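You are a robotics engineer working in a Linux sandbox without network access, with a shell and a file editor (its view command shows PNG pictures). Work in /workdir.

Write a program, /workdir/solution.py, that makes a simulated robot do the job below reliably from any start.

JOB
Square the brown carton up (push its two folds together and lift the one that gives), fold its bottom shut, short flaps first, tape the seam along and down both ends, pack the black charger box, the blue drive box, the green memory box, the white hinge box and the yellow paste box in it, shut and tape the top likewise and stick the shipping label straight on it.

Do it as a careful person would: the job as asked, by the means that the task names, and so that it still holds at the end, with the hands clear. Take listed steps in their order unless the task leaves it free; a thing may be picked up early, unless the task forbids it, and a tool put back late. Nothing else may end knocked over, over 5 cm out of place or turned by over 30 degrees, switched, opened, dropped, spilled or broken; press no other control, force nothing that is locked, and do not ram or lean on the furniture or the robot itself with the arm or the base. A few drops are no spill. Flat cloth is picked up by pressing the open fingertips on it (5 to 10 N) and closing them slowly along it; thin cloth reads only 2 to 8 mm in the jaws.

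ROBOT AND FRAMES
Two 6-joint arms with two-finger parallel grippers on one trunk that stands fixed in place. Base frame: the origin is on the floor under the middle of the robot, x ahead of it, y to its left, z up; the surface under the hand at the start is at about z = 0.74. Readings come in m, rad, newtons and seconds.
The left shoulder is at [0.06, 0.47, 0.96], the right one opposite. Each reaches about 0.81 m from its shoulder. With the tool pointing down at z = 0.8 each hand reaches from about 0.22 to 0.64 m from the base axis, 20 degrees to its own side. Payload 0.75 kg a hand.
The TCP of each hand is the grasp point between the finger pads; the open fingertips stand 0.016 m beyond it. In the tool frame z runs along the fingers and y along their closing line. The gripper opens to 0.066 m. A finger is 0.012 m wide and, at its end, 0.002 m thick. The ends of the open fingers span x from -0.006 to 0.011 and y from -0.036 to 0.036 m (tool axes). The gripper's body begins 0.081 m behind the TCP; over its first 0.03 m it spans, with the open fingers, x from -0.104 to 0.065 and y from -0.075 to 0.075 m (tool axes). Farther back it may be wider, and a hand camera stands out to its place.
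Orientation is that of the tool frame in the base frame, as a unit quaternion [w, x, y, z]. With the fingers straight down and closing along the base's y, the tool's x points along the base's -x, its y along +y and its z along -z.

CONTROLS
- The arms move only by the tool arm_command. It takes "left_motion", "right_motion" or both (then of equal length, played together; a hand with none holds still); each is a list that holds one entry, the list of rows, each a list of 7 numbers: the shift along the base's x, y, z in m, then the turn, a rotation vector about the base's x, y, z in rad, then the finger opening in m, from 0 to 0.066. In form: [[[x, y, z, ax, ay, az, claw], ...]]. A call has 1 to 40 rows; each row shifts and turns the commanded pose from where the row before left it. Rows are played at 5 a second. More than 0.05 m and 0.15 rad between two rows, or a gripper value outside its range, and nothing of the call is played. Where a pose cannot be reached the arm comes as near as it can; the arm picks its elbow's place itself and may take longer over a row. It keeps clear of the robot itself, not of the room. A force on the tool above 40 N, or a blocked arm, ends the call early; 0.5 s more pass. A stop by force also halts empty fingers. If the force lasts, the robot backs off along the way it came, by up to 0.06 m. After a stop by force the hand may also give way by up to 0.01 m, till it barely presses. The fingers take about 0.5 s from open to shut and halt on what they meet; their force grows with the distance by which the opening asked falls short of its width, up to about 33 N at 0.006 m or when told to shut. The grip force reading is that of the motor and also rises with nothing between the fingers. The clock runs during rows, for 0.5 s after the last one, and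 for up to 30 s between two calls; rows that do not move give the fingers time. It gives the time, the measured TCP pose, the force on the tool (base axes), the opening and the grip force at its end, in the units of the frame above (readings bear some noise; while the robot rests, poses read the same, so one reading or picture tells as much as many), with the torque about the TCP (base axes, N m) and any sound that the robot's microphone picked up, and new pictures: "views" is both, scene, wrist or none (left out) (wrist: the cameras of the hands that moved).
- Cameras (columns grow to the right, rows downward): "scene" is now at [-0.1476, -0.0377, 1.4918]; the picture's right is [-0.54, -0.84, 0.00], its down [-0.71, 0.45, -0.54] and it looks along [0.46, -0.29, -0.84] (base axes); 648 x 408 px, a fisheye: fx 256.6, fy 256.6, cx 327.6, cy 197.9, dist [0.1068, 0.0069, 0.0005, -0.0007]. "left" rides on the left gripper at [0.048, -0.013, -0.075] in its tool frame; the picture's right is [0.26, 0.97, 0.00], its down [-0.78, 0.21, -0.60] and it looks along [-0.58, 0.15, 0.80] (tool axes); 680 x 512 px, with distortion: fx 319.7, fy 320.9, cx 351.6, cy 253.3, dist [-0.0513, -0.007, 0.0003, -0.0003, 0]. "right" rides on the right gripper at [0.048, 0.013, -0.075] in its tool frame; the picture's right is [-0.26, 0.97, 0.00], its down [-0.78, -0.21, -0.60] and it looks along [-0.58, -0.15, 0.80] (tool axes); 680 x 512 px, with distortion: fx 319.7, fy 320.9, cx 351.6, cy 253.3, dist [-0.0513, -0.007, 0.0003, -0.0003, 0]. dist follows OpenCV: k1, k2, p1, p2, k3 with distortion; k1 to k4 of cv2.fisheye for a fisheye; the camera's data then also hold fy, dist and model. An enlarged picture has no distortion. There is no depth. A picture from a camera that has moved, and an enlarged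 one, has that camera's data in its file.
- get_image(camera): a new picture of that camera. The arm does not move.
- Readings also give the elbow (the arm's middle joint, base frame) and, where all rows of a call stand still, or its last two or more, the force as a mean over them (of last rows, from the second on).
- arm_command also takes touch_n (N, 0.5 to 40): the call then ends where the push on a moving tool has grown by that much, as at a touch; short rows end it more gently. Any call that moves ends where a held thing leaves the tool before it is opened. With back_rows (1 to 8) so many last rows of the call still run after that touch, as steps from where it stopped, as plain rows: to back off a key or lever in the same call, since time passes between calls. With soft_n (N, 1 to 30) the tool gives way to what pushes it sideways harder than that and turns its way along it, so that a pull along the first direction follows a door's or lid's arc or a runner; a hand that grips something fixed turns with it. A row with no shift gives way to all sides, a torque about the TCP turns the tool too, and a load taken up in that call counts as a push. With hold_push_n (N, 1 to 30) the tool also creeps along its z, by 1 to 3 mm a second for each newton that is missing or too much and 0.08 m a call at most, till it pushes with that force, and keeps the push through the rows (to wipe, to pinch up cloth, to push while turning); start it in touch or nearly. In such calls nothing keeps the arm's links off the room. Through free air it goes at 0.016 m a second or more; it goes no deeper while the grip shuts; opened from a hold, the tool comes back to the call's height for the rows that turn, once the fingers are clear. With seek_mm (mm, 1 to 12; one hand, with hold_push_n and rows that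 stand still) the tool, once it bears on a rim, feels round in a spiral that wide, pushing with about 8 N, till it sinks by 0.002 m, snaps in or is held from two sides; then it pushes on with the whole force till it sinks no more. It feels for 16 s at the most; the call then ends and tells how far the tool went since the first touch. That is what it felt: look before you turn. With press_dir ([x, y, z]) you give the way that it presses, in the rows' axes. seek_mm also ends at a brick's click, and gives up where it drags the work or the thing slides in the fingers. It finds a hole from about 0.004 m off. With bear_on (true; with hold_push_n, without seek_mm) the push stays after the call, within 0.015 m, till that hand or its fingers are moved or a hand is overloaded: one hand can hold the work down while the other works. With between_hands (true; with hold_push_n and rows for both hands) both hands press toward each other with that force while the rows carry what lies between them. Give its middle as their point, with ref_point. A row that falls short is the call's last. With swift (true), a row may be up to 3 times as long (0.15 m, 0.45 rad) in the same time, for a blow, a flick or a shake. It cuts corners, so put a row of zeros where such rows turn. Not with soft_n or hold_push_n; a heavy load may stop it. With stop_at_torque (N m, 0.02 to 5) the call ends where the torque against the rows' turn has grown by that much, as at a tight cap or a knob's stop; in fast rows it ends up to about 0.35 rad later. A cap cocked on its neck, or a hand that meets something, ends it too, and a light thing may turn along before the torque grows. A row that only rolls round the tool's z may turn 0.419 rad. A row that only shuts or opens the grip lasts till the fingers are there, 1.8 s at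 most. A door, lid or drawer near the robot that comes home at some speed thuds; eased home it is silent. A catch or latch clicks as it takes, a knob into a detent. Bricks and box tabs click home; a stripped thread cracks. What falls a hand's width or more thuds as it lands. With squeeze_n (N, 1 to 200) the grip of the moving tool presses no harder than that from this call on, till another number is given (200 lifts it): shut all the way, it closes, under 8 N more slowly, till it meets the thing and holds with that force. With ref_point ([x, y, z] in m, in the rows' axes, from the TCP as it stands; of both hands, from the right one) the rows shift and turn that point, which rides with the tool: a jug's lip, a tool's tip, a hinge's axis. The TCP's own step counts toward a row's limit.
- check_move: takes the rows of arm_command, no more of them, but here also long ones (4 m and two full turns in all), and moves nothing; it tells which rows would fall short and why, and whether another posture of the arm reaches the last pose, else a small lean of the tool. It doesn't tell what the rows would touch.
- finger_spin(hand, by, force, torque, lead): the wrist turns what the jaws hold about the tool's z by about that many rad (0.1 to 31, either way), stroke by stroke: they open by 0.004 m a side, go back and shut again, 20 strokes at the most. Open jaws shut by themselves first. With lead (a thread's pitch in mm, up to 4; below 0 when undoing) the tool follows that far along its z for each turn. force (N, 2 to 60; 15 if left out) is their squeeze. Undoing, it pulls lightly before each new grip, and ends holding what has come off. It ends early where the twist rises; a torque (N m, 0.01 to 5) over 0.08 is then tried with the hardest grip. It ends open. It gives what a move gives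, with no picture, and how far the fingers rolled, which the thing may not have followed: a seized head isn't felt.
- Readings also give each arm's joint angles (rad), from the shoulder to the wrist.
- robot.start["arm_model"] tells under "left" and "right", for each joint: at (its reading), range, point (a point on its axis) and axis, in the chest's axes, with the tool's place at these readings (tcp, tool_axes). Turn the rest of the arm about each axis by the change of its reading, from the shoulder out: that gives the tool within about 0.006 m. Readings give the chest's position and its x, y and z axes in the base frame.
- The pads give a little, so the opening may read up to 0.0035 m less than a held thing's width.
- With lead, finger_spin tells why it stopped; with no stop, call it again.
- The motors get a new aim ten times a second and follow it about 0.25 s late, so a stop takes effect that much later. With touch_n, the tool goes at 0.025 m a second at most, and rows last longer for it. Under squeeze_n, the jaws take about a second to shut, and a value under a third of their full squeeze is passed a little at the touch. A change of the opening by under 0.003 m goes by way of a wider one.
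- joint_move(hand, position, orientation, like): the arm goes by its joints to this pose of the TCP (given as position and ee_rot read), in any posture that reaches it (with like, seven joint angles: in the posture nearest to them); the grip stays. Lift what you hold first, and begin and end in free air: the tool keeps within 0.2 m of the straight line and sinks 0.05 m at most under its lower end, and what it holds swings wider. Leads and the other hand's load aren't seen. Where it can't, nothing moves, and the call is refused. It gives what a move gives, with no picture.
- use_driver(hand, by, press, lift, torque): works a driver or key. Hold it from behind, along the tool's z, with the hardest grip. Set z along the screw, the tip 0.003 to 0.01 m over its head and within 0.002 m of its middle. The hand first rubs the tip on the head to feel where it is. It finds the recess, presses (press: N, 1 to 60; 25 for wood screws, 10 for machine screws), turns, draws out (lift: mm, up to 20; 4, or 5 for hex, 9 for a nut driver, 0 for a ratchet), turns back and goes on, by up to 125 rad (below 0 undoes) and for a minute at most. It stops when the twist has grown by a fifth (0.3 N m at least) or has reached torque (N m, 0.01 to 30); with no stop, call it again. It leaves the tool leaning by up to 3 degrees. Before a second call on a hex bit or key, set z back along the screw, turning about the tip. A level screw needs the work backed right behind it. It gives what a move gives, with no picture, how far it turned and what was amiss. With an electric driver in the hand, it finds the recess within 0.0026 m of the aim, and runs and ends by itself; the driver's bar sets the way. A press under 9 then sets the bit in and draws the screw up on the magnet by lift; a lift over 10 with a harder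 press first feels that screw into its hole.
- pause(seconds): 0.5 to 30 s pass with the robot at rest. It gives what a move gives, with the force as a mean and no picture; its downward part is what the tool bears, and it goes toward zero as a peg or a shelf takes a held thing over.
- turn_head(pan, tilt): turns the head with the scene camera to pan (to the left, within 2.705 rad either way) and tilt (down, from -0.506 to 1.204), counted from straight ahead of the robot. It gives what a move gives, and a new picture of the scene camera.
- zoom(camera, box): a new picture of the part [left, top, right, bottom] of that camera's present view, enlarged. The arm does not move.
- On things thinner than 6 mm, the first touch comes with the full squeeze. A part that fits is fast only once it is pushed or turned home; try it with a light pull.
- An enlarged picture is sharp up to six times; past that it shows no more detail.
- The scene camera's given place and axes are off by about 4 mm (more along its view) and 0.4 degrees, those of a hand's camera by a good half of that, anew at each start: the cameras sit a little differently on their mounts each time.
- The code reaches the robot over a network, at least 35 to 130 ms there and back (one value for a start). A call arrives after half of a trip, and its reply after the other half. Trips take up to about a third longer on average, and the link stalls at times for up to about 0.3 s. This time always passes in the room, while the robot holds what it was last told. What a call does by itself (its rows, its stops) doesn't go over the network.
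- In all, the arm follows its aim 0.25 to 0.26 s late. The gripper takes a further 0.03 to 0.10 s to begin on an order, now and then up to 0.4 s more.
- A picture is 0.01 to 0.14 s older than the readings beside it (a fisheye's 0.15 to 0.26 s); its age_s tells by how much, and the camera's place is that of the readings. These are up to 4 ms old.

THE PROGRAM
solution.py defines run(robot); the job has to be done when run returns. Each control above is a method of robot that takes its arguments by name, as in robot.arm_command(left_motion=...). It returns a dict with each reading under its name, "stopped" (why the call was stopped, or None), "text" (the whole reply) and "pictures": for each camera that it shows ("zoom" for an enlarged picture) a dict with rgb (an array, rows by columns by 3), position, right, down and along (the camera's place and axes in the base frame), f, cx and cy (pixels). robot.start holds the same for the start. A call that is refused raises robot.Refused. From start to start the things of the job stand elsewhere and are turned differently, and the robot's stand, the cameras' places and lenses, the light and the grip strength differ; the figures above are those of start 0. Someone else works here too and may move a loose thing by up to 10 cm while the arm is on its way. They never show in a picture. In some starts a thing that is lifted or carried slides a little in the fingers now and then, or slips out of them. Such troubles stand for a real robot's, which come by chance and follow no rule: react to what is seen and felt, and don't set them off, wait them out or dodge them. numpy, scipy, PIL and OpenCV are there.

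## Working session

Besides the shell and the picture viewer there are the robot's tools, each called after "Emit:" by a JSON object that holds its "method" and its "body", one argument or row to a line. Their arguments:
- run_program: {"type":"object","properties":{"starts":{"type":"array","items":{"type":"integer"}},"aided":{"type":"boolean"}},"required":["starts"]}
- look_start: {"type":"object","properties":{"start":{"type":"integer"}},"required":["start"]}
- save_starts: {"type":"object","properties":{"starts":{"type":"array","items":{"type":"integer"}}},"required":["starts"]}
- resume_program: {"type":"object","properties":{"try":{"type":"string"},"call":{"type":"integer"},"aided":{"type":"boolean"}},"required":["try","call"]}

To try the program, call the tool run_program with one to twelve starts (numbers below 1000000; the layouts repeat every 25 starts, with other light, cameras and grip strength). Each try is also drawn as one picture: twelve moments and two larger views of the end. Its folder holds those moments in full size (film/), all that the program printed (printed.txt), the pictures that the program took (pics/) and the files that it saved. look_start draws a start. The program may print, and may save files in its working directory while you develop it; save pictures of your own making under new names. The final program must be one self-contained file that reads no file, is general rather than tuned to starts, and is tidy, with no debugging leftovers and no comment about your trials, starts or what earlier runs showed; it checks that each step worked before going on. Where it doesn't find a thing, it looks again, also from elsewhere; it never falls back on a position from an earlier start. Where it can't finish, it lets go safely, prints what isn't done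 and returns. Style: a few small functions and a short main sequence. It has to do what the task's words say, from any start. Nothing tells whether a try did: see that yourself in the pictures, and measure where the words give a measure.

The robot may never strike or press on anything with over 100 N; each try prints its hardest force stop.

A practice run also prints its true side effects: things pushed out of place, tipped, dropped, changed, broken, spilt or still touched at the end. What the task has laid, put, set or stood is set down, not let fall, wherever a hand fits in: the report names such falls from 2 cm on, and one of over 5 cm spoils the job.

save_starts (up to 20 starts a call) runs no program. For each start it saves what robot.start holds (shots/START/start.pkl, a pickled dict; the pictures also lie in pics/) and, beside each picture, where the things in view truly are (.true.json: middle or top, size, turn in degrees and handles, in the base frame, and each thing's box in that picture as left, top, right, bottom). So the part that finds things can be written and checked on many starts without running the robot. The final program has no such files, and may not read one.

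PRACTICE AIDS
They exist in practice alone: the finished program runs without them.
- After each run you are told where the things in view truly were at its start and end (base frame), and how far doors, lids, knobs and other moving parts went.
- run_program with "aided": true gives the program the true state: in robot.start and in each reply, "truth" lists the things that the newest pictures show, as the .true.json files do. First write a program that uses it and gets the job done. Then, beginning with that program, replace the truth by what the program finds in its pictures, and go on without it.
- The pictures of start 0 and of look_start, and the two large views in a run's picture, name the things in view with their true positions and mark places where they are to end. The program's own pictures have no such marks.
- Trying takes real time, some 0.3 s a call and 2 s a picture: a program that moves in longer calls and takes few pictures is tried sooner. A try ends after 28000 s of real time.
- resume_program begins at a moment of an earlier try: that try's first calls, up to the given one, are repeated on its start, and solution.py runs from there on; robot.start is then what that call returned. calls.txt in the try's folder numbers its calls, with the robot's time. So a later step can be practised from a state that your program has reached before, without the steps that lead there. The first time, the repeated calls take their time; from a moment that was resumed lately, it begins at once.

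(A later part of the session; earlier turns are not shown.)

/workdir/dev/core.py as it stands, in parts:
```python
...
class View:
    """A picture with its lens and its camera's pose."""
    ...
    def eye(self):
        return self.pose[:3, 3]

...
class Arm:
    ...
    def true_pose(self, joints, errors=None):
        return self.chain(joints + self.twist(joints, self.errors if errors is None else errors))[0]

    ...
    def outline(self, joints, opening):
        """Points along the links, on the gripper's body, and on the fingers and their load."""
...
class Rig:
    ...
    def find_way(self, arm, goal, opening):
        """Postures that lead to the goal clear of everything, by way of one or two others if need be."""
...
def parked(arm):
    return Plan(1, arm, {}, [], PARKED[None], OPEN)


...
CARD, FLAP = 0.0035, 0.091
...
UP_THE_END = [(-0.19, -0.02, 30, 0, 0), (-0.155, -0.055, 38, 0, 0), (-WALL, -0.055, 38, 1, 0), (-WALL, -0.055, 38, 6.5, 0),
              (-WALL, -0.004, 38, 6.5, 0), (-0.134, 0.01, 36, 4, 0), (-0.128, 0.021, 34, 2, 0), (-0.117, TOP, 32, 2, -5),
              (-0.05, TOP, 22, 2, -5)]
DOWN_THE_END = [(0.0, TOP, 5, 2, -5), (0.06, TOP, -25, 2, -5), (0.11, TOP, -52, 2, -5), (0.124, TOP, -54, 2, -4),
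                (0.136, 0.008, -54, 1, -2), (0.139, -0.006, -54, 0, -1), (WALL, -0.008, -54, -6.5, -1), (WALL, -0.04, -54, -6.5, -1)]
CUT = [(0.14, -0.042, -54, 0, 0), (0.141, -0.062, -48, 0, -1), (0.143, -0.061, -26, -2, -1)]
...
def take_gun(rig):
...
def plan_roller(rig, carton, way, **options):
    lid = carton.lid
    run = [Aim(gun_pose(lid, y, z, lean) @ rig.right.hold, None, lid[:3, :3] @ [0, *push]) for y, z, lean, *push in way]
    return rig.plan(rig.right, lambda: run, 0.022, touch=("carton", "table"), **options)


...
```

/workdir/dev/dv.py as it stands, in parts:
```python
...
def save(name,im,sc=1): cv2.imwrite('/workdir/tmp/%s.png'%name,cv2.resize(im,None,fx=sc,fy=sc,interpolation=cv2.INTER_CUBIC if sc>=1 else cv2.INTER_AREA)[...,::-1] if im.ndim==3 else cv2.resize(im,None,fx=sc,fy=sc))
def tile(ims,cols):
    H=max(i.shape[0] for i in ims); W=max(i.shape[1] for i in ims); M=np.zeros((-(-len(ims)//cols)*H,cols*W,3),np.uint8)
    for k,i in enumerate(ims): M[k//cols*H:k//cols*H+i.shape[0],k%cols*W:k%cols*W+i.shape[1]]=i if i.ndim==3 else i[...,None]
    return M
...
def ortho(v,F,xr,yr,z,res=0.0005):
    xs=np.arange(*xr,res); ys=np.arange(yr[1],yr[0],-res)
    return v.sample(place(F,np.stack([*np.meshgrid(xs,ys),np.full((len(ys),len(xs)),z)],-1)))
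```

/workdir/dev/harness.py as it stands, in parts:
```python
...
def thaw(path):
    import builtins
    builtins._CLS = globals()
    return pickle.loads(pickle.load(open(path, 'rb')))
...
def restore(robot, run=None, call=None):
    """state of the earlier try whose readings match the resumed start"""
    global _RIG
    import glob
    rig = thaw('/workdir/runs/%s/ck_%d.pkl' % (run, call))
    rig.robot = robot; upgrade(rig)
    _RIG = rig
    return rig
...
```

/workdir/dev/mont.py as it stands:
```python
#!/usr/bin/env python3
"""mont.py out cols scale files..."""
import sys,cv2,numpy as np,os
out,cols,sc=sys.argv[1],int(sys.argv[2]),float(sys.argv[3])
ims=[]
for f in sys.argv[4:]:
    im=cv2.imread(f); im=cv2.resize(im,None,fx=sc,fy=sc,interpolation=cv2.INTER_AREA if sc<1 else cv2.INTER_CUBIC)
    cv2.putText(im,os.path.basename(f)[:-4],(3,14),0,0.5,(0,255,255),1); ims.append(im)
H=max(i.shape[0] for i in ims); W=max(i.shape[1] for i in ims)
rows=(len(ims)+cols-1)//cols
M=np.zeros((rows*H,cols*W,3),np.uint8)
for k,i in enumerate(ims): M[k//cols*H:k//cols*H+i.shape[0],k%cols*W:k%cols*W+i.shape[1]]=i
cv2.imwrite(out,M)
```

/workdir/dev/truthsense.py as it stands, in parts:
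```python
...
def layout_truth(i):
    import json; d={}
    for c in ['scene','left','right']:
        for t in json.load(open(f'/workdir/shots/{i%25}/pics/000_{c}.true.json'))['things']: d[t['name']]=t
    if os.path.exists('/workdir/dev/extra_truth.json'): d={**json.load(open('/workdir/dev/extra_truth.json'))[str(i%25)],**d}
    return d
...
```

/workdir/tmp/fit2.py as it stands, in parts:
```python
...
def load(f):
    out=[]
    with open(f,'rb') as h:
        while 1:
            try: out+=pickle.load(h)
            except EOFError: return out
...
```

```bash
cd /workdir && cat src/70_tape.py dev/harness.py dev/truthsense.py dev/e.py dev/build.py dev/dry.py dev/last.sh; cat runs/046_start19/log.txt | tail -12; ls runs/046_start19 runs/046_start19/film
```

```text
# ---------------------------------------------------------------- taping

# The tool's pose on the lying gun's handle, and how far the gun then droops till its handle rests on the gripper.
GUN_GRASP = fingertips([-0.062, -0.02, 0.002], aim(-Z, -Y))
DROOP = 47 * DEG
WALL, TOP = BODY[1] + ROLLER_RADIUS, CARD + ROLLER_RADIUS
# The roller's way in the lid's frame: y, z, the gun's lean in degrees, and its push along y and z in newtons.
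UP_THE_END = [(-0.19, -0.02, 30, 0, 0), (-0.155, -0.055, 38, 0, 0), (-WALL, -0.055, 38, 1, 0), (-WALL, -0.055, 38, 6.5, 0),
              (-WALL, -0.004, 38, 6.5, 0), (-0.134, 0.01, 36, 4, 0), (-0.128, 0.021, 34, 2, 0), (-0.117, TOP, 32, 2, -5),
              (-0.05, TOP, 22, 2, -5)]
DOWN_THE_END = [(0.0, TOP, 5, 2, -5), (0.06, TOP, -25, 2, -5), (0.11, TOP, -52, 2, -5), (0.124, TOP, -54, 2, -4),
                (0.136, 0.008, -54, 1, -2), (0.139, -0.006, -54, 0, -1), (WALL, -0.008, -54, -6.5, -1), (WALL, -0.04, -54, -6.5, -1)]
CUT = [(0.14, -0.042, -54, 0, 0), (0.141, -0.062, -48, 0, -1), (0.143, -0.061, -26, -2, -1)]
AWAY = [(0.16, -0.05, -30, 0, 0), (0.17, 0.05, -30, 0, 0), (0.0, 0.08, 0, 0, 0)]


def gun_pose(lid, y, z, lean):
    """The gun's frame with its roller over the seam's line."""
    return lid @ pose([0, y, z], turn(lean * DEG * X) @ np.c_[-Z, -Y, -X]) @ pose(-ROLLER)


def take_hold(arm, hold):
    """Note that the hand has the gun, with the tool at this pose in the gun's frame."""
    arm.hold = hold
    arm.carry(place(inverse(hold), GUN_OUTLINE), GUN_WEIGHT, place(inverse(hold), ROLL), place(inverse(hold), ROLLER))


def take_gun(rig):
    arm, grasp = rig.right, rig.world["gun"].frame @ GUN_GRASP
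    run = lambda twist: [shifted(grasp, up * Z) @ level(0, 0, 0, twist * DEG) for up in (0.1, 0, 0.22)]
    plan = rig.plan(arm, run, 0.045, touch=("gun", "table"), twist=(0, 4, -4, 8, -8))
    rig.enter(plan)
    rig.play([plan], np.s_[1:2], speed=0.1, rest=2)
    rig.grip(arm, 0)
    take_hold(arm, turned(GUN_GRASP, -DROOP * Y, GUN_GRASP[:3, 3]))
    rig.play([plan], np.s_[2:], speed=0.1, rest=3)
    rig.gun_home = rig.world.pop("gun")


def put_gun_back(rig):
    """Set the gun's head on the table, and let the table turn it level between the fingers."""
    arm, home = rig.right, rig.gun_home.frame
    grip, foot = arm.hold[:3, 3], ROLLER * [1, 0, 0] + 0.01 * X

    def run(twist):
        lowered = [home @ level(0, 0, 0, twist * DEG) @ pose(foot + turn(droop * Y) @ (grip - foot), GUN_GRASP[:3, :3])
                   for droop in np.linspace(DROOP, 0, 7)]
        return [shifted(lowered[0], 0.06 * Z)] + lowered

    arm.carried, outline = arm.carried[:0], arm.carried
    plan = rig.plan(arm, run, 0.022, touch=("table",), twist=(0, 4, -4, 8, -8))
    arm.carried = outline
    rig.enter(plan)
    rig.play([plan], np.s_[1:], speed=0.06, rest=2)
    arm.carry()
    rig.grip(arm, 0.045)
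    rig.move({arm: [shifted(arm.goal, 0.12 * Z)]})
    rig.world["gun"] = rig.gun_home


def plan_roller(rig, carton, way, **options):
    lid = carton.lid
    run = [Aim(gun_pose(lid, y, z, lean) @ rig.right.hold, None, lid[:3, :3] @ [0, *push]) for y, z, lean, *push in way]
    return rig.plan(rig.right, lambda: run, 0.022, touch=("carton", "table"), **options)


def plan_hold_shut(rig, carton, beside):
    """The left hand's open fingers come down on both long flaps."""
    lid = carton.lid

    def run(tilt, along):
        at = lambda up, force: Aim(lid @ fingertips([0, along, up], slanted(tilt, -Y, X)), None, -force * Z)
        return [at(0.085, 0), at(0.05, 0), at(0.03, 6), at(0.005, 17), at(0.005, 0), at(0.06, 0)]

    return rig.plan(rig.left, run, OPEN, touch=("carton",), beside=beside, tilt=(45, 38, 52), along=(0.06, 0.08))


def plan_hold_down(rig, carton, beside):
    """The left hand's shut fingers bear on the far flap, beside the gun's way."""
    lid = carton.lid

    def run(tilt, swing, across, along, roll):
        toward = heading((swing - 90) * DEG)
        axes = slanted(tilt, toward, np.cross(Z, toward)) @ turn(roll * DEG * Z)
        at = lambda up, force: Aim(lid @ fingertips([across, along, up], axes), None, -force * Z)
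        return [at(0.05, 0), at(0.006, 0), at(0.005, 18), at(0.005, 0), at(0.05, 0)]

    return rig.plan(rig.left, run, 0.0, touch=("carton",), beside=beside, tilt=(45, 35, 55), swing=(-30, -15, -45, -60, 0),
                    across=(0.055, 0.065, 0.075), along=(0.06, 0.08, 0.1), roll=(0, 90, -90))


def tape_seam(rig, carton):
    """Roll one strip up the right end wall, along the seam and down the left end wall, and cut it."""
    take_gun(rig)
    carton.beyond[carton.upper] = CARD
    first = plan_roller(rig, carton, UP_THE_END + DOWN_THE_END + CUT, beside=parked(rig.left))
    shut = plan_hold_shut(rig, carton, first._replace(postures=first.postures[:15]))
    carton.beyond[carton.upper] = 0.06
    rig.enter(first, shut)
    rig.play([shut], np.s_[1:4], speed=0.05, rest=2)
    carton.beyond[carton.upper] = CARD
    find_carton(rig, carton)
    take_hold(rig.right, find_hold(rig))
    first = plan_roller(rig, carton, UP_THE_END, onward=True)
    rig.play([first], np.s_[:2], speed=0.08)
    rig.play([first], np.s_[2:], speed=0.035)
    rig.shut = shut
    checkpoint(rig, "wall1")
    tape_on(rig, carton, shut)


def tape_on(rig, carton, shut):
    rig.play([shut], np.s_[4:], speed=0.1)
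    second = plan_roller(rig, carton, DOWN_THE_END + CUT + AWAY[:2], onward=True, beside=parked(rig.left))
    down = plan_hold_down(rig, carton, second)
    rig.enter(down)
    rig.play([down], np.s_[1:3], speed=0.05)
    rig.play([second], np.s_[:len(DOWN_THE_END)], speed=0.04, spin=0.4)
    checkpoint(rig, "wall2")
    snap(rig, "wall2", block(place(carton.lid, [0, 0.12, 0]), [0.08, 0.08, 0.08]))
    rig.play([second], np.s_[len(DOWN_THE_END):-2], speed=0.03, spin=0.25)
    snap(rig, "cut", block(place(carton.lid, [0, 0.12, 0]), [0.08, 0.08, 0.08]))
    rig.play([second], np.s_[-2:], speed=0.1)
    rig.play([down], np.s_[3:], speed=0.1)
    put_gun_back(rig)
# ======== development harness ========
import re, pickle, os, sys, time, traceback
np.set_printoptions(precision=3, suppress=True, linewidth=200)
_LOG = None
_RIG = None
def note(*a):
    global _LOG
    if _LOG is None: _LOG = open('log.txt', 'a')
    print('[%s]' % (getattr(_RIG, 'calls', '-')), *[round(x, 4) if isinstance(x, float) else x for x in a], file=_LOG, flush=True)
def keep(name, what):
    pickle.dump(freeze(what), open('%03d_%s.pkl' % (getattr(_RIG, 'calls', 0), name), 'wb'))
def freeze(o):
    import io
    class P(pickle.Pickler):
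        def reducer_override(self, x):
            if isinstance(x, type) and x.__module__ == Rig.__module__: return (eval, ('__import__("builtins")._CLS[%r]' % x.__name__,))
            return NotImplemented
    b = io.BytesIO(); P(b).dump(o); return b.getvalue()
def thaw(path):
    import builtins
    builtins._CLS = globals()
    return pickle.loads(pickle.load(open(path, 'rb')))
_call = Rig.call
def _traced(self, control, **k):
    global _RIG
    _RIG = self
    r = _call(self, control, **k)
    self.calls = getattr(self, 'calls', 0) + 1
    if control in ('arm_command', 'pause', 'joint_move'):
        s = ''
        with open('raw.pkl','ab') as f: pickle.dump([(self.calls,a.name,a.command,a.reading,a.joints,a.force,r[a.name+'_wrist_torque'],r['stopped'],list(k)) for a in self.arms],f)
        for a in self.arms:
            if control != 'arm_command' or a.name + '_motion' in k:
                g = gap(a.goal, a.pose)
                s += ' %s p%s e%s r%.1f F%s w%.1f %s' % (a.name[0].upper(), np.round(a.pose[:3, 3], 3), np.round(g[:3] * 1000).astype(int), np.linalg.norm(g[3:]) / DEG, np.round(a.force).astype(int), a.width * 1000, np.round(a.joints, 1) if control!='arm_command' or len(k[a.name+'_motion'][0])>14 else '')
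        note('t%.0f' % r['t'], s, {x: y for x, y in k.items() if 'motion' not in x and control!='joint_move'} or '', *[l.replace('the force on the tool changed by as much as was asked','touch').replace('; the commanded pose now lies on the row\'s line, as far along as the tool got','')[:200] for l in r['text'].split('\n') if not re.match(r'(t:|left_|right_|chest|head|left joints|right joints|stops so far)',l)])
    if r.get('truth'): self.truth = {**getattr(self, 'truth', {}), **{t['name']: t for t in r['truth']}}; self.fresh = {t['name']: t for t in r['truth']}
    return r
Rig.call = _traced
def checkpoint(rig, name=''):
    robot = rig.robot
    rig.robot = None
    pickle.dump(freeze(rig), open('ck_%d.pkl' % rig.calls, 'wb'))
    rig.robot = robot
    note('CHECKPOINT', name, rig.calls)
    if name: print('ck', name, rig.calls)
def restore(robot, run=None, call=None):
    """state of the earlier try whose readings match the resumed start"""
    global _RIG
    import glob
    rig = thaw('/workdir/runs/%s/ck_%d.pkl' % (run, call))
    rig.robot = robot; upgrade(rig)
    _RIG = rig
    return rig
def angles(rig):
    return {''.join(w[0] for w in k[13:].split()): t['now'] for k, t in getattr(rig, 'fresh', {}).items() if 'now' in t}
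def snap(rig, name, points=None, arm=None):
    v = rig.look(arm) if arm else rig.survey(points)
    cv2.imwrite('s%03d_%s.png' % (rig.calls, name), v.rgb[:, :, ::-1])
    c = getattr(rig, 'fresh', {}).get('brown carton')
    note('snap', name, c and (c['centre'], c['yaw'], c['tilt'], c['size']), angles(rig))
    keep(name, v)
    return v

def seat(arm):
    s=-arm.side
    return pose([0.048,0.013*s,-0.075],Rotation.from_matrix(np.c_[[-0.26*s,0.97,0],[-0.78,-0.21*s,-0.6],[-0.58,-0.15*s,0.8]]).as_matrix())
def viewpose(arm,target,dist,axes):
    """TCP pose with these axes whose camera has the target in the picture's middle-top"""
    c=seat(arm); d=unit(c[:3,2]-0.15*c[:3,1])
    return pose(np.array(target)-axes@(c[:3,3]+dist*d),axes)
def wz(rig,arm,name,pts,v=None):
    v=v or rig.look(arm); u=v.pixels(np.array(pts)).reshape(-1,2); m=(u.max(0)+u.min(0))/2; h=np.ptp(u,axis=0).max()/2
    z=View(rig.call('zoom',camera=arm.name,box=[int(max(0,m[0]-h)),int(max(0,m[1]-h)),int(min(680,m[0]+h)),int(min(512,m[1]+h))])['pictures']['zoom'])
    z.pose=v.pose@inverse(v.told)@z.told
    cv2.imwrite('s%03d_%s.png'%(rig.calls,name),z.rgb[:,:,::-1]); keep(name,z); return z

HALF=np.array([0.1235,0.0935,0.05])
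def truebox(rig):
    """carton frame from truth: x to the left wall, z to the top, y to the back wall"""
    t=rig.truth; c=np.array(t['brown carton']['centre']); f=rig.fresh
    for k in ('left wall','right wall','back wall'):
        if 'brown carton '+k in f: z=-unit(f['brown carton '+k]['axis']); break
    else: z=None
    for k,s in (('front bottom flap',1),('back bottom flap',-1),('front top flap',-1),('back top flap',1)):
        if 'brown carton '+k in f: x=s*unit(f['brown carton '+k]['axis']); break
    else: x=None
    y=unit(np.cross(z,x)); x=np.cross(y,z)
    w=[f['brown carton '+k]['now'] for k in ('left wall','right wall') if 'brown carton '+k in f]+[180-f['brown carton back wall']['now'] for k in [0] if 'brown carton back wall' in f]
    a=np.mean(w)*DEG
    B=pose(c+0.00175*y+0.09*(y*np.sin(a)-x*np.cos(a)),np.c_[x,y,z]); note('box',B[:3,3],x,z,a/DEG)
    return B,a
def trueflat(rig):
    t=rig.truth['brown carton']; return pose(np.r_[t['centre'][:2],TABLE],turn(Z*(t['yaw']+90)*DEG))
def truegun(rig,guess):
    """frame at the roller's middle from truth; guess = its rough pose"""
    g=getattr(rig,'fresh',{}).get('red tape gun')
    if not g: note('no gun truth'); return guess
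    c=np.array(g['centre']); h=np.array(g['handles'][0])-c
    def res(v):
        M=turn(v)@guess[:3,:3]; w=np.hypot(*M[:2,0])
        return np.r_[(M@[-0.093,-0.017,0]-h)/0.001,(np.arccos(M[2,2])/DEG-g['tilt'])/0.5,w*wrap(bearing(M[:,0])-g['yaw']*DEG)/DEG/0.5,v/0.2]
    s=optimize.least_squares(res,np.zeros(3)); M=turn(s.x)@guess[:3,:3]
    out=pose(c+M@[0.139,-0.052,0],M); note('truegun',gap(guess,out)[:3]*1000,gap(guess,out)[3:]/DEG,s.fun[:5]); return out
def _around(carton): return block(carton.body[:3,3]+0.02*Z,[0.16,0.17,0.13])
def find_carton(rig,carton):
    snap(rig,'carton%d'%carton.tumbles,_around(carton)); B,a=truebox(rig)
    y=unit(B[:3,0]*[1,1,0]); y*=np.sign(y@carton.spot[:3,1]); new=level(B[0,3],B[1,3],TABLE,bearing(y)-np.pi/2)
    g=gap(carton.spot,new); note('carton off',g[:2]*1000,g[5]/DEG,'h',(B[2,3]-carton.body[2,3])*1000,'wall',a/DEG); carton.spot=new; return a/DEG
def find_hold(rig):
    R=rig.right; g=R.pose@inverse(R.hold); snap(rig,'hold',block(place(g,[0.03,0,0.03]),[0.13,0.13,0.13]))
    return inverse(truegun(rig,g@pose(ROLLER))@pose(-ROLLER))@R.pose
def world_from_truth(rig,truth):
    for k in ('roll','handle'): rig.world.pop(k,None)
    for k,t in truth.items():
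        if k in BOXES or k=='label feeder': rig.world[k]=Solid(pose(t['centre'],turn(Z*t['yaw']*DEG)),np.array(t['size'])/2)
        if k=='red tape gun': rig.world['gun']=Gun(level(*t['centre'][:2],TABLE,t['yaw']*DEG))
    x,y,_=rig.world['gun'].frame[:3,3]; B=turn(30*DEG*Y)
    rig.world['board']=Solid(pose([x+0.305,y+0.27,TABLE],B)@pose([0.01,0,0.17]),[0.01,0.18,0.17])
    rig.world['board2']=Solid(pose([x+0.225,y+1.0,TABLE],B)@pose([0.01,0,0.2]),[0.01,0.18,0.2])
def upgrade(rig):
    rig.heard=''
    for a in rig.arms:
        if not hasattr(a,'contact'): a.carry()
def layout_truth(i):
    import json; d={}
    for c in ['scene','left','right']:
        for t in json.load(open(f'/workdir/shots/{i%25}/pics/000_{c}.true.json'))['things']: d[t['name']]=t
    if os.path.exists('/workdir/dev/extra_truth.json'): d={**json.load(open('/workdir/dev/extra_truth.json'))[str(i%25)],**d}
    return d
def run(robot):
    try: main(robot)
    except Exception as e:
        note(traceback.format_exc()); print('ERR',str(e)[:120],[f.name for f in traceback.extract_tb(e.__traceback__)][1:])
def main(robot):
    rig=restore(robot,'045_start19',54); L,R=rig.arms; c=rig.world['carton']
    fold_short_flaps(rig,c,149); find_carton(rig,c); checkpoint(rig,'short')
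    fold_long_flaps(rig,c); find_carton(rig,c); checkpoint(rig,'long')
    tape_seam(rig,c); find_carton(rig,c); checkpoint(rig,'taped')
#!/usr/bin/env python3
"""build.py [exp.py] : concatenates src (+ harness + experiment) into solution.py"""
import sys,glob
s=''.join(open(f).read() for f in sorted(glob.glob('/workdir/src/*.py')))
open('/workdir/dev/core.py','w').write(s)
if len(sys.argv)>1:
    s+='\n\n'+open('/workdir/dev/harness.py').read()+'\n'+open('/workdir/dev/truthsense.py').read()+'\n\n'+open(sys.argv[1]).read()
compile(s,'solution.py','exec')
open('/workdir/solution.py','w').write(s)
#!/usr/bin/env python3
"""dry run of dev/e.py on the kinematic stand-in"""
import sys,os; sys.path.insert(0,'/workdir/dev'); os.makedirs('/workdir/tmp/dry',exist_ok=True); os.chdir('/workdir/tmp/dry')
import sim
exec(compile(open('/workdir/dev/e.py').read(),'e.py','exec'),sim.__dict__)
try: sim.main(sim.types.SimpleNamespace(start={})); print('dry ok')
finally: print(*sim.report('-v' in sys.argv),sep=' | ')
#!/bin/bash
# last.sh [cols scale] : log and montage of snaps of the newest run
cd /workdir; d=$(ls -d runs/* | tail -1); echo $d
grep -v CHECKPOINT $d/log.txt | grep -vE "\] (way|plan|box) " | sed -E "s/ \[[-0-9. ]{20,}\]//g; s/ r[0-9.]+ F/ F/g" | cut -c1-${W:-230} | tail -n ${N:-40}
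rm -f tmp/a.png; ls $d/s[0-9]*.png >/dev/null 2>&1 && dev/mont.py tmp/a.png ${1:-3} ${2:-0.7} $d/s[0-9]*.png
    rig.enter(first, shut)
    ~~~~~~~~~^^^^^^^^^^^^^
  File "solution.py", line 479, in enter
    self.travel(plan.arm, plan.postures[0], plan.opening if not len(plan.arm.carried) else plan.arm.opening)
    ~~~~~~~~~~~^^^^^^^^^^^^^^^^^^^^^^^^^^^^^^^^^^^^^^^^^^^^^^^^^^^^^^^^^^^^^^^^^^^^^^^^^^^^^^^^^^^^^^^^^^^^^
  File "solution.py", line 471, in travel
    self.move({arm: thinned(way, arm.goal)}, speed=0.24, spin=0.72)
    ~~~~~~~~~^^^^^^^^^^^^^^^^^^^^^^^^^^^^^^^^^^^^^^^^^^^^^^^^^^^^^^
  File "solution.py", line 398, in move
    raise Failed(f"a move was cut short ({reply['stopped'] or 'out of reach'})")
<run_path>.Failed: a move was cut short (stopped in row 11 (right hand): the force on the tool passed its limit at 42 N (the readings are from after the stop); the commanded pose is now the measured one)

runs/046_start19:
060_short.pkl
062_carton1.pkl
072_long.pkl
074_carton1.pkl
calls.txt
ck_62.pkl
ck_74.pkl
film
film.png
log.txt
pics
printed.txt
raw.pkl
s060_short.png
s062_carton1.png
s072_long.png
s074_carton1.png
solution.py

runs/046_start19/film:
00_40s.png
01_57s.png
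02_63s.png
03_76s.png
04_103s.png
05_111s.png
06_134s.png
07_146s.png
08_178s.png
09_201s.png
10_212s.png
11_224s.png
```

```bash
cd /workdir && grep -E "^\[(7[4-9]|8[0-9])\]" runs/046_start19/log.txt | cut -c1-330; cat dev/sim.py; dev/mont.py tmp/a.png 2 1 runs/046_start19/film/1[01]*.png; python3 -c "
from PIL import Image; print(Image.open('/workdir/tmp/a.png').size)"
```

```text
[74] snap carton1 ([0.358, -0.247, 0.881], -56.0, 90, [0.24, 0.101, 0.004]) {'fbf': 52.7, 'lbf': 88.9, 'bbf': 52.0, 'lw': 88.3, 'bw': 91.7, 'rbf': 89.1, 'ltf': -0.0, 'ftf': 2.0}
[74] box [ 0.436 -0.198  0.881] [-0.559  0.829  0.   ] [-0. -0. -1.] 88.3
[74] carton off [6.002 5.996] 1.2723 h -0.5 wall 88.3
[74] CHECKPOINT long 74
[74] plan take_gun.<locals>.<lambda> right 0.6233 {'twist': -4}
[74] way right 19 0.0314 0.025
[75] t212  R p[ 0.396 -0.496  0.858] e[0 0 0] r0.3 F[ 1 -1  1] w44.6 [-0.1  0.1  2.1  0.1  0.9  2.9] 
[76] t214  R p[ 0.397 -0.497  0.759] e[0 0 1] r0.2 F[1 0 2] w44.6  
[77] t216  R p[ 0.397 -0.497  0.759] e[1 0 1] r0.6 F[2 0 5] w22.0  
[78] t220  R p[ 0.395 -0.498  0.976] e[-1 -1 -2] r0.6 F[ 1 -1 -8] w21.3  
[78] plan plan_roller.<locals>.<lambda> right 0.877 {}
[78] plan plan_hold_shut.<locals>.run left 0.8868 {'tilt': 45, 'along': 0.08}
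[78] way right 19 0.0268 0.025
[79] t223  R p[ 0.458 -0.522  1.092] e[-165  -67   22] r122.9 F[ 1 -1 -2] w21.3 [-0.4 -0.1  1.6  0.5  1.3  1.5]  stopped in row 11 (right hand): the force on the tool passed its limit at 42 N (the readings are from after the stop); the commanded pose is now the measured one
[80] t224  L p[ 0.417 -0.036  1.031] e[ 0  1 -1] r0.4 F[-1  0  1] w0.2 [ 0.8  0.4  1.5 -2.  -0.6  1.9] R p[ 0.457 -0.522  1.091] e[-1  0 -1] r0.5 F[-1  1 -5] w21.3 [-0.4 -0.1  1.6  0.5  1.3  1.5] 
[80] Traceback (most recent call last):
"""offline kinematic stand-in: from sim import *; rig=layout(i)"""
import sys,glob,json,pickle,builtins,os,types,time
_src=''.join(open(f).read() for f in sorted(glob.glob('/workdir/src/*.py')))+open('/workdir/dev/harness.py').read()+open('/workdir/dev/truthsense.py').read()
exec(compile(_src,'core','exec'),globals())
LOG=[]
def note(*a): LOG.append(a)
def keep(*a,**k): pass
snap=checkpoint=wz=keep
def _fake(self,control,**k):
    self.calls=getattr(self,'calls',0)+1
    for a in self.arms:
        a.joints=a.plan; a.reading=a.command; a.width=a.opening
        if a.name+'_motion' in k: self.t=getattr(self,'t',0)+(0.2*len(k[a.name+'_motion'][0])+0.6)/sum('_motion' in x for x in k)
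    return {'stopped':None,'text':''}
Rig.call=_fake
_row=Arm.row
def _checked(self,aim):
    before=self.plan; r=_row(self,aim); q,sp=self.posture(aim.pose,self.plan)
    m=min(15*sp,(q-self.limits[0]).min(),(self.limits[1]-q).min(),0.9-np.abs(q-before).max())
    if m<0.02: LOG.append(('ROW',self.name,round(m,2),sys._getframe(3).f_code.co_name))
    return r
Arm.row=_checked
def find_carton(rig,carton): return 90
def find_hold(rig): return rig.right.hold
def layout(i):
    rig=Rig(types.SimpleNamespace(start=pickle.load(open(f'/workdir/shots/{i}/start.pkl','rb'))))
    for a in rig.arms: a.plan=a.joints=PARKED.copy(); a.goal=a.command=a.reading=a.true_pose(a.plan)
    T=layout_truth(i); c=T['brown carton']['centre']
    T.setdefault('red tape gun',dict(centre=[c[0]+0.02,c[1]-0.43,0.77],yaw=6))
    if 'label feeder' not in T:
        l=T['shipping label']; T['label feeder']=dict(centre=np.r_[(np.array(l['centre'])+0.023*heading((l['yaw']+90)*DEG))[:2],0.777],yaw=l['yaw'],size=[0.12,0.118,0.075])
    world_from_truth(rig,T); rig.truth=T; LOG.clear()
    return rig
def report(v=False):
    out=[]
    for a in LOG:
        if a[0]=='plan' and (v or a[3]<0.35): out.append('%s %s %.2f %s'%(a[1].split('.')[0],a[2][0],a[3],list(a[4].values()) if v else ''))
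        if a[0]=='way' and (a[3]<0.01 or v and a[2]): out.append('way %s %d %.3f'%a[1:4])
        if a[0]=='ROW' and str(a[1:2]+a[3:]) not in out: out.append(str(a[1:2]+a[3:]))
    LOG.clear(); return out
_plan=Rig.plan
def _why(self,arm,make,opening,touch=(),beside=None,onward=False,**ch):
    p=_plan(self,arm,make,opening,touch,beside,onward,**ch); q=p.postures
    R={'q%d'%(j+1):np.minimum(q[:,j]-arm.limits[0,j],arm.limits[1,j]-q[:,j])/0.25 for j in range(6)}
    R['jump']=np.r_[0.8-np.abs(np.diff(q,axis=0)).max(-1),1]/0.25
    poses=densified(np.array([[arm.goal]*onward+[a.pose for a in p.run if a.pose is not None]]))[0]
    R['reach']=(15*arm.solve(poses,q[0])[1]-0.05)/0.25
    links,body,ends=arm.outline(q,opening); n=len(q)
    for k,s in self.world.items():
        R['link/'+k]=(s.distance(links).reshape(n,-1).min(1)-0.04)/0.025; R['body/'+k]=s.distance(body).reshape(n,-1).min(1)/0.025
        if k not in touch: R['end/'+k]=s.distance(ends).reshape(n,-1).min(1)/0.025
    c=self.clearance(arm,q,opening,touch,beside)/0.025
    k=min(R,key=lambda k:R[k].min()); why='%s@%.0f%%'%(k,100*R[k].argmin()/len(R[k])) if R[k].min()<c+1e-6 else 'other'
    LOG[-1]=LOG[-1]+(why,); return p
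Rig.plan=_why
def report(v=False):
    out=[]
    for a in LOG:
        if a[0]=='plan' and (v or a[3]<0.3): out.append('%s %s %.2f %s %s'%(a[1].split('.')[0],a[2][0],a[3],list(a[4].values()) if v else '',a[5] if a[3]<0.6 else ''))
        if a[0]=='way' and a[3]<0.01: out.append('way %s %d %.3f'%a[1:4])
        if a[0]=='ROW' and str(a[1:2]+a[3:]) not in out: out.append(str(a[1:2]+a[3:]))
    LOG.clear(); return out
def lenient():
    def enter(self,*plans):
        for p in plans:
            a=p.arm; a.plan=a.joints=p.postures[0]; a.goal=a.command=a.true_pose(a.plan); a.opening=p.opening
    Rig.enter=enter; Rig.travel=lambda self,a,q,o:(setattr(a,'plan',q),setattr(a,'goal',a.true_pose(q)))
(1280, 400)
```

View /workdir/runs/046_start19/film/11_224s.png

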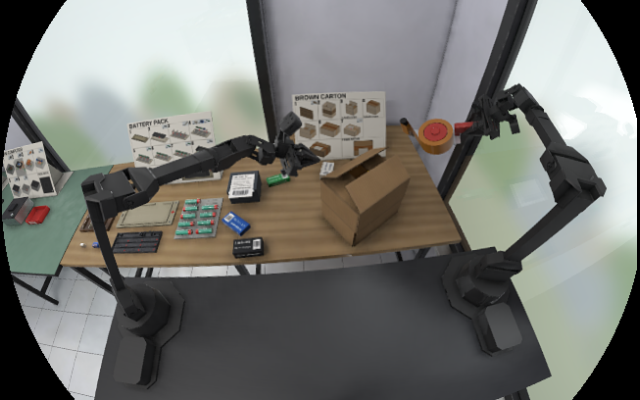

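```bash
cd /workdir && dev/mont.py tmp/a.png 3 0.85 shots/{0,3,8,12,14,19}/pics/000_scene.png; cat dev/dv.py; cat runs/046_start19/printed.txt | tail -5
```

```text
"""offline helpers: from dv import *"""
import sys,glob,json,pickle,builtins,os,types
_src=open('/workdir/dev/core.py').read()+open('/workdir/dev/harness.py').read()+open('/workdir/dev/truthsense.py').read()
exec(compile(_src,'core','exec'),globals())
def note(*a): print(*[round(x,4) if isinstance(x,float) else x for x in a])
def keep(*a): pass
def ld(pat):
    f=sorted(glob.glob('/workdir/runs/'+pat)); return thaw(f[-1])
def draw(v,pts,col=(255,0,255),im=None,closed=True):
    im=v.rgb.copy() if im is None else im
    cv2.polylines(im,[np.round(v.pixels(np.array(pts))*16).astype(np.int32)],closed,col,1,cv2.LINE_AA,4); return im
def save(name,im,sc=1): cv2.imwrite('/workdir/tmp/%s.png'%name,cv2.resize(im,None,fx=sc,fy=sc,interpolation=cv2.INTER_CUBIC if sc>=1 else cv2.INTER_AREA)[...,::-1] if im.ndim==3 else cv2.resize(im,None,fx=sc,fy=sc))
def tile(ims,cols):
    H=max(i.shape[0] for i in ims); W=max(i.shape[1] for i in ims); M=np.zeros((-(-len(ims)//cols)*H,cols*W,3),np.uint8)
    for k,i in enumerate(ims): M[k//cols*H:k//cols*H+i.shape[0],k%cols*W:k%cols*W+i.shape[1]]=i if i.ndim==3 else i[...,None]
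    return M
def truth0(i):
    d={}
    for c in ['scene','left','right']:
        for t in json.load(open(f'/workdir/shots/{i%25}/pics/000_{c}.true.json'))['things']: d[t['name']]=t
    return d
def topface(t):
    return place(pose(t['centre'],turn(Z*t['yaw']*DEG)),np.array([[1,1,1],[1,-1,1],[-1,-1,1],[-1,1,1]])*np.array(t['size'])/2)
def tri(obs):
    A=np.zeros((3,3)); b=np.zeros(3)
    for v,u in obs:
        r=v.rays(np.array(u,float)); M=np.eye(3)-np.outer(r,r); A+=M; b+=M@v.eye
    p=np.linalg.solve(A,b); return p,[float(np.round(np.linalg.norm(v.pixels(p)-u),1)) for v,u in obs]
def ortho(v,F,xr,yr,z,res=0.0005):
    xs=np.arange(*xr,res); ys=np.arange(yr[1],yr[0],-res)
    return v.sample(place(F,np.stack([*np.meshgrid(xs,ys),np.full((len(ys),len(xs)),z)],-1)))
ck short 62
ck long 74
ERR a move was cut short (stopped in row 11 (right hand): the force on the tool passed its limit at 42 N (the readings are f ['main', 'tape_seam', 'enter', 'travel', 'move']
```

View /workdir/tmp/a.png

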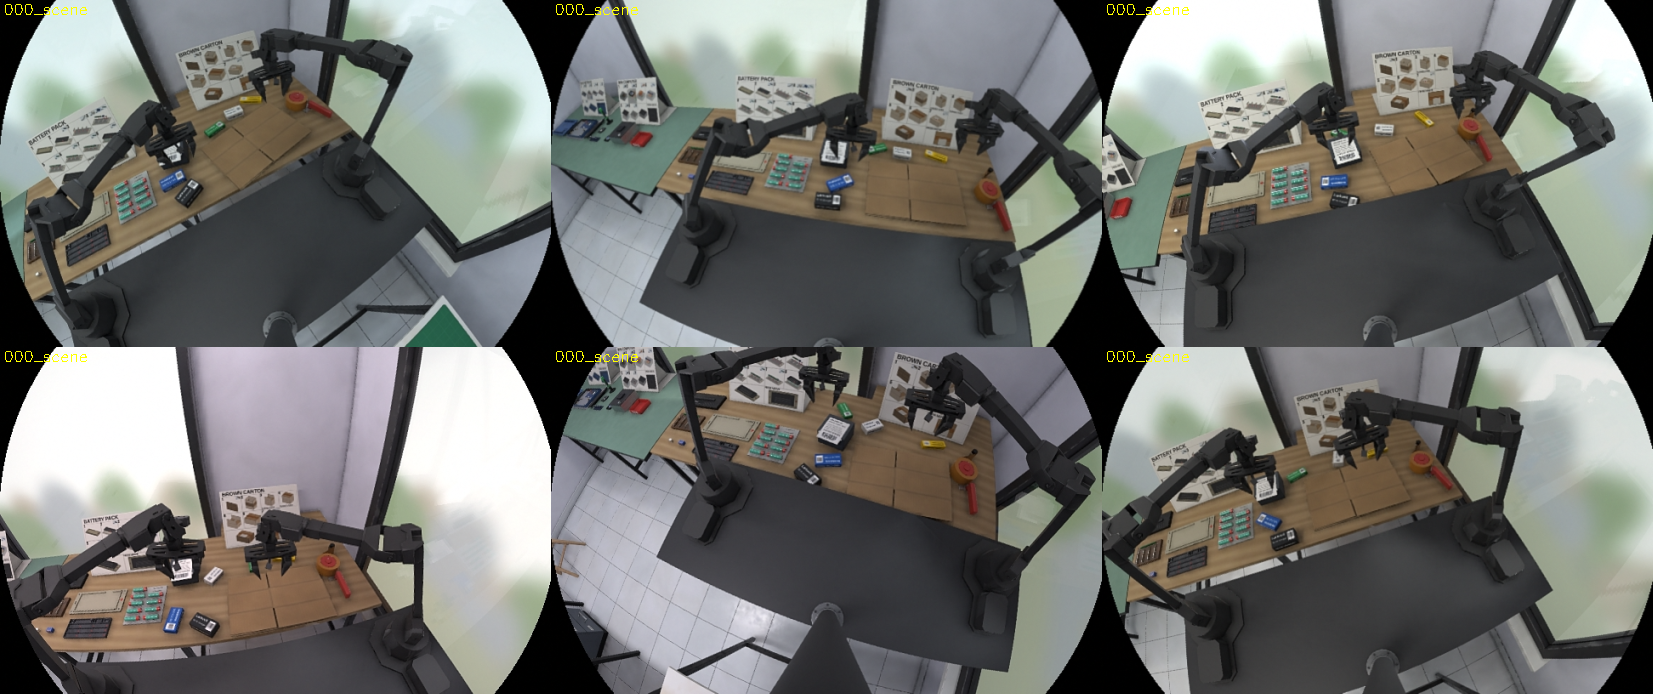

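```bash
cd /workdir && cat > tmp/w.py <<'E'
import sys; sys.path.insert(0,'/workdir/dev')
from dv import *
ims=[]
for i in (0,19,8,14):
    st=pickle.load(open(f'/workdir/shots/{i}/start.pkl','rb')); v=View(st['pictures']['scene'])
    T=layout_truth(i); print(i,T['brown carton']['centre'],T.get('red tape gun',{}).get('centre'))
    im=ortho(v,np.eye(4),(-0.8,1.4),(-1.4,0.2),0.0,0.004).copy()
    for y in np.arange(-1.2,0.1,0.2): cv2.line(im,(0,int((0.2-y)/0.004)),(550,int((0.2-y)/0.004)),(255,0,255),1); cv2.putText(im,'%.1f'%y,(2,int((0.2-y)/0.004)-2),0,0.4,(255,0,0))
    for x in np.arange(-0.6,1.3,0.2): cv2.putText(im,'%.1f'%x,(int((x+0.8)/0.004),12),0,0.4,(255,255,0))
    ims.append(im)
save('a',tile(ims,2))
E
python3 tmp/w.py
cat > tmp/w2.py <<'E'
import sys,os; sys.path.insert(0,'/workdir/dev')
from sim import *
import sim
rig=restore(types.SimpleNamespace(start={}),'046_start19',74); c=rig.world['carton']
take_gun(rig); c.beyond['bottom']=CARD
first = plan_roller(rig, c, UP_THE_END + DOWN_THE_END + CUT, beside=parked(rig.left)); c.beyond['bottom']=0.06
R=rig.right; way=rig.find_way(R,first.postures[0],0.022)
for q in way[::2]:
    l,b,e=R.outline(q,0.022); g=e[-len(R.carried):]
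    print(q.round(2),R.true_pose(q)[:3,3].round(3),'ymin',np.vstack([l,b,e])[:,1].min().round(3),'own',spatial.cKDTree(l).query(g)[0].min().round(3),spatial.cKDTree(l).query(b)[0].min().round(3))
E
python3 tmp/w2.py
```

```text
0 [0.421, -0.201, 0.742] [0.5059763460940679, -0.59209419528258, 0.77]
19 [0.46, -0.025, 0.742] [0.4388112056960888, -0.4622417332156705, 0.77]
8 [0.346, -0.259, 0.742] [0.4375706202103751, -0.6119907780678051, 0.77]
14 [0.34, -0.037, 0.742] [0.43263332264207255, -0.38844500554655237, 0.77]
[-0.12 -0.04  1.87  0.1   1.27  2.79] [ 0.401 -0.5    0.983] ymin -0.582 own 0.122 0.025
[-0.16 -0.05  1.84  0.15  1.27  2.64] [ 0.409 -0.507  0.993] ymin -0.594 own 0.122 0.026
[-0.2  -0.05  1.81  0.19  1.27  2.48] [ 0.416 -0.514  1.004] ymin -0.604 own 0.122 0.024
[-0.25 -0.05  1.78  0.23  1.27  2.32] [ 0.424 -0.523  1.016] ymin -0.618 own 0.122 0.023
[-0.29 -0.05  1.74  0.28  1.27  2.17] [ 0.431 -0.532  1.028] ymin -0.637 own 0.122 0.024
[-0.33 -0.05  1.71  0.32  1.28  2.01] [ 0.437 -0.541  1.041] ymin -0.655 own 0.122 0.026
[-0.37 -0.05  1.68  0.37  1.28  1.86] [ 0.443 -0.552  1.054] ymin -0.672 own 0.122 0.029
[-0.41 -0.05  1.65  0.41  1.28  1.7 ] [ 0.448 -0.562  1.069] ymin -0.689 own 0.122 0.032
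[-0.45 -0.05  1.62  0.46  1.28  1.55] [ 0.452 -0.574  1.083] ymin -0.704 own 0.122 0.032
[-0.5  -0.06  1.58  0.5   1.28  1.39] [ 0.456 -0.585  1.098] ymin -0.718 own 0.122 0.03
[-0.49 -0.04  1.53  0.55  1.27  1.24] [ 0.472 -0.584  1.116] ymin -0.719 own 0.122 0.026
[-0.45  0.    1.44  0.6   1.24  1.08] [ 0.501 -0.567  1.138] ymin -0.704 own 0.122 0.025
[-0.41  0.04  1.35  0.65  1.22  0.92] [ 0.527 -0.548  1.16 ] ymin -0.691 own 0.122 0.025
[-0.39  0.09  1.32  0.68  1.23  0.77] [ 0.539 -0.54   1.152] ymin -0.687 own 0.122 0.025
[-0.38  0.14  1.28  0.71  1.25  0.61] [ 0.55  -0.532  1.145] ymin -0.68 own 0.122 0.026
[-0.36  0.19  1.25  0.74  1.27  0.45] [ 0.561 -0.523  1.136] ymin -0.671 own 0.122 0.025
[-0.35  0.24  1.21  0.77  1.29  0.3 ] [ 0.571 -0.514  1.128] ymin -0.659 own 0.122 0.022
[-0.34  0.29  1.17  0.8   1.3   0.14] [ 0.581 -0.505  1.119] ymin -0.644 own 0.122 0.02
[-0.32  0.34  1.14  0.83  1.32 -0.01] [ 0.591 -0.496  1.11 ] ymin -0.637 own 0.122 0.02
[-0.31  0.38  1.1   0.86  1.34 -0.17] [ 0.6   -0.486  1.1  ] ymin -0.631 own 0.122 0.02
[-0.29  0.43  1.07  0.89  1.35 -0.33] [ 0.608 -0.476  1.091] ymin -0.624 own 0.122 0.022
[-0.28  0.48  1.03  0.92  1.37 -0.48] [ 0.616 -0.466  1.08 ] ymin -0.617 own 0.122 0.023
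[-0.27  0.53  0.99  0.95  1.39 -0.64] [ 0.623 -0.456  1.07 ] ymin -0.615 own 0.122 0.02
```

View /workdir/tmp/a.png

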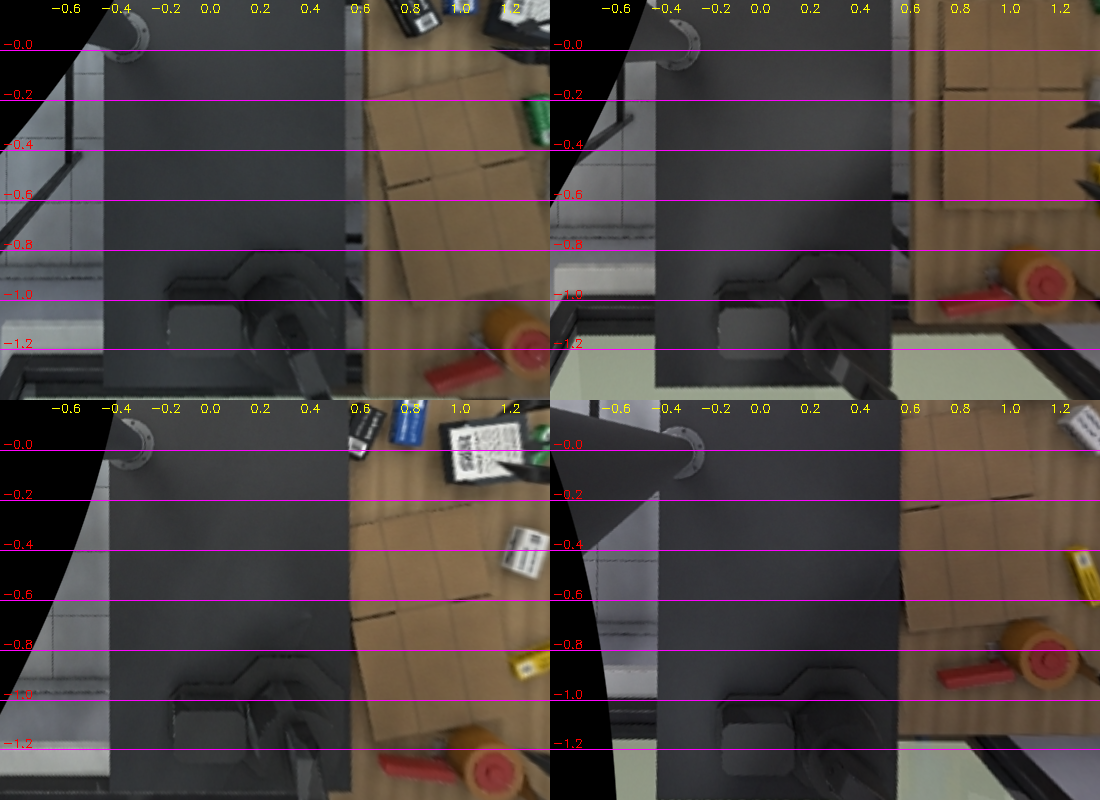

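```bash
cd /workdir && cat > tmp/w.py <<'E'
import sys; sys.path.insert(0,'/workdir/dev')
from dv import *
rig=thaw('/workdir/runs/046_start19/ck_74.pkl'); R=rig.right
raw=[]
with open('/workdir/runs/046_start19/raw.pkl','rb') as f:
    try:
        while 1: raw+=pickle.load(f)
    except EOFError: pass
q=[r for r in raw if r[0]==79 and r[1]=='right'][0][4]; l,b,e=R.outline(q,0.022); a=np.vstack([l,b]); print(q,a[a[:,1].argmin()],l[l[:,1].argmin()])
ims=[]
for i in (19,14,0,12):
    st=pickle.load(open(f'/workdir/shots/{i}/start.pkl','rb')); v=View(st['pictures']['scene'])
    im=ortho(v,np.eye(4),(0.1,1.0),(-0.9,0.0),0.74,0.002).copy()
    for y in np.arange(-0.8,0,0.1): cv2.line(im,(0,int((0-y)/0.002)),(450,int((0-y)/0.002)),(255,0,255),1); cv2.putText(im,'%.1f'%y,(2,int((0-y)/0.002)-2),0,0.4,(255,0,0))
    for x in np.arange(0.2,1,0.1): cv2.putText(im,'%.1f'%x,(int((x-0.1)/0.002),12),0,0.4,(255,255,0))
    ims.append(im)
save('a',tile(ims,4),0.9)
E
python3 tmp/w.py; ls runs/030_start19 runs/030_start19/pics | head -60
```

```text
[-0.372 -0.069  1.624  0.547  1.303  1.465] [ 0.412 -0.667  1.173] [ 0.381 -0.587  1.264]
runs/030_start19:
034_calibration.pkl
035_all.pkl
calls.txt
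ck_35.pkl
film
film.png
log.txt
pics
printed.txt
raw.pkl
s035_all.png
solution.py

runs/030_start19/pics:
000_left.json
000_left.png
000_right.json
000_right.png
000_scene.json
000_scene.png
006_left.json
006_left.png
007_right.json
007_right.png
009_left.json
009_left.png
010_right.json
010_right.png
013_left.json
013_left.png
014_right.json
014_right.png
016_left.json
016_left.png
017_right.json
017_right.png
020_left.json
020_left.png
021_right.json
021_right.png
023_left.json
023_left.png
024_right.json
024_right.png
027_left.json
027_left.png
028_right.json
028_right.png
030_left.json
030_left.png
031_right.json
031_right.png
034_scene.json
034_scene.png
035_zoom.json
035_zoom.png
036_zoom.json
036_zoom.png
037_zoom.json
```

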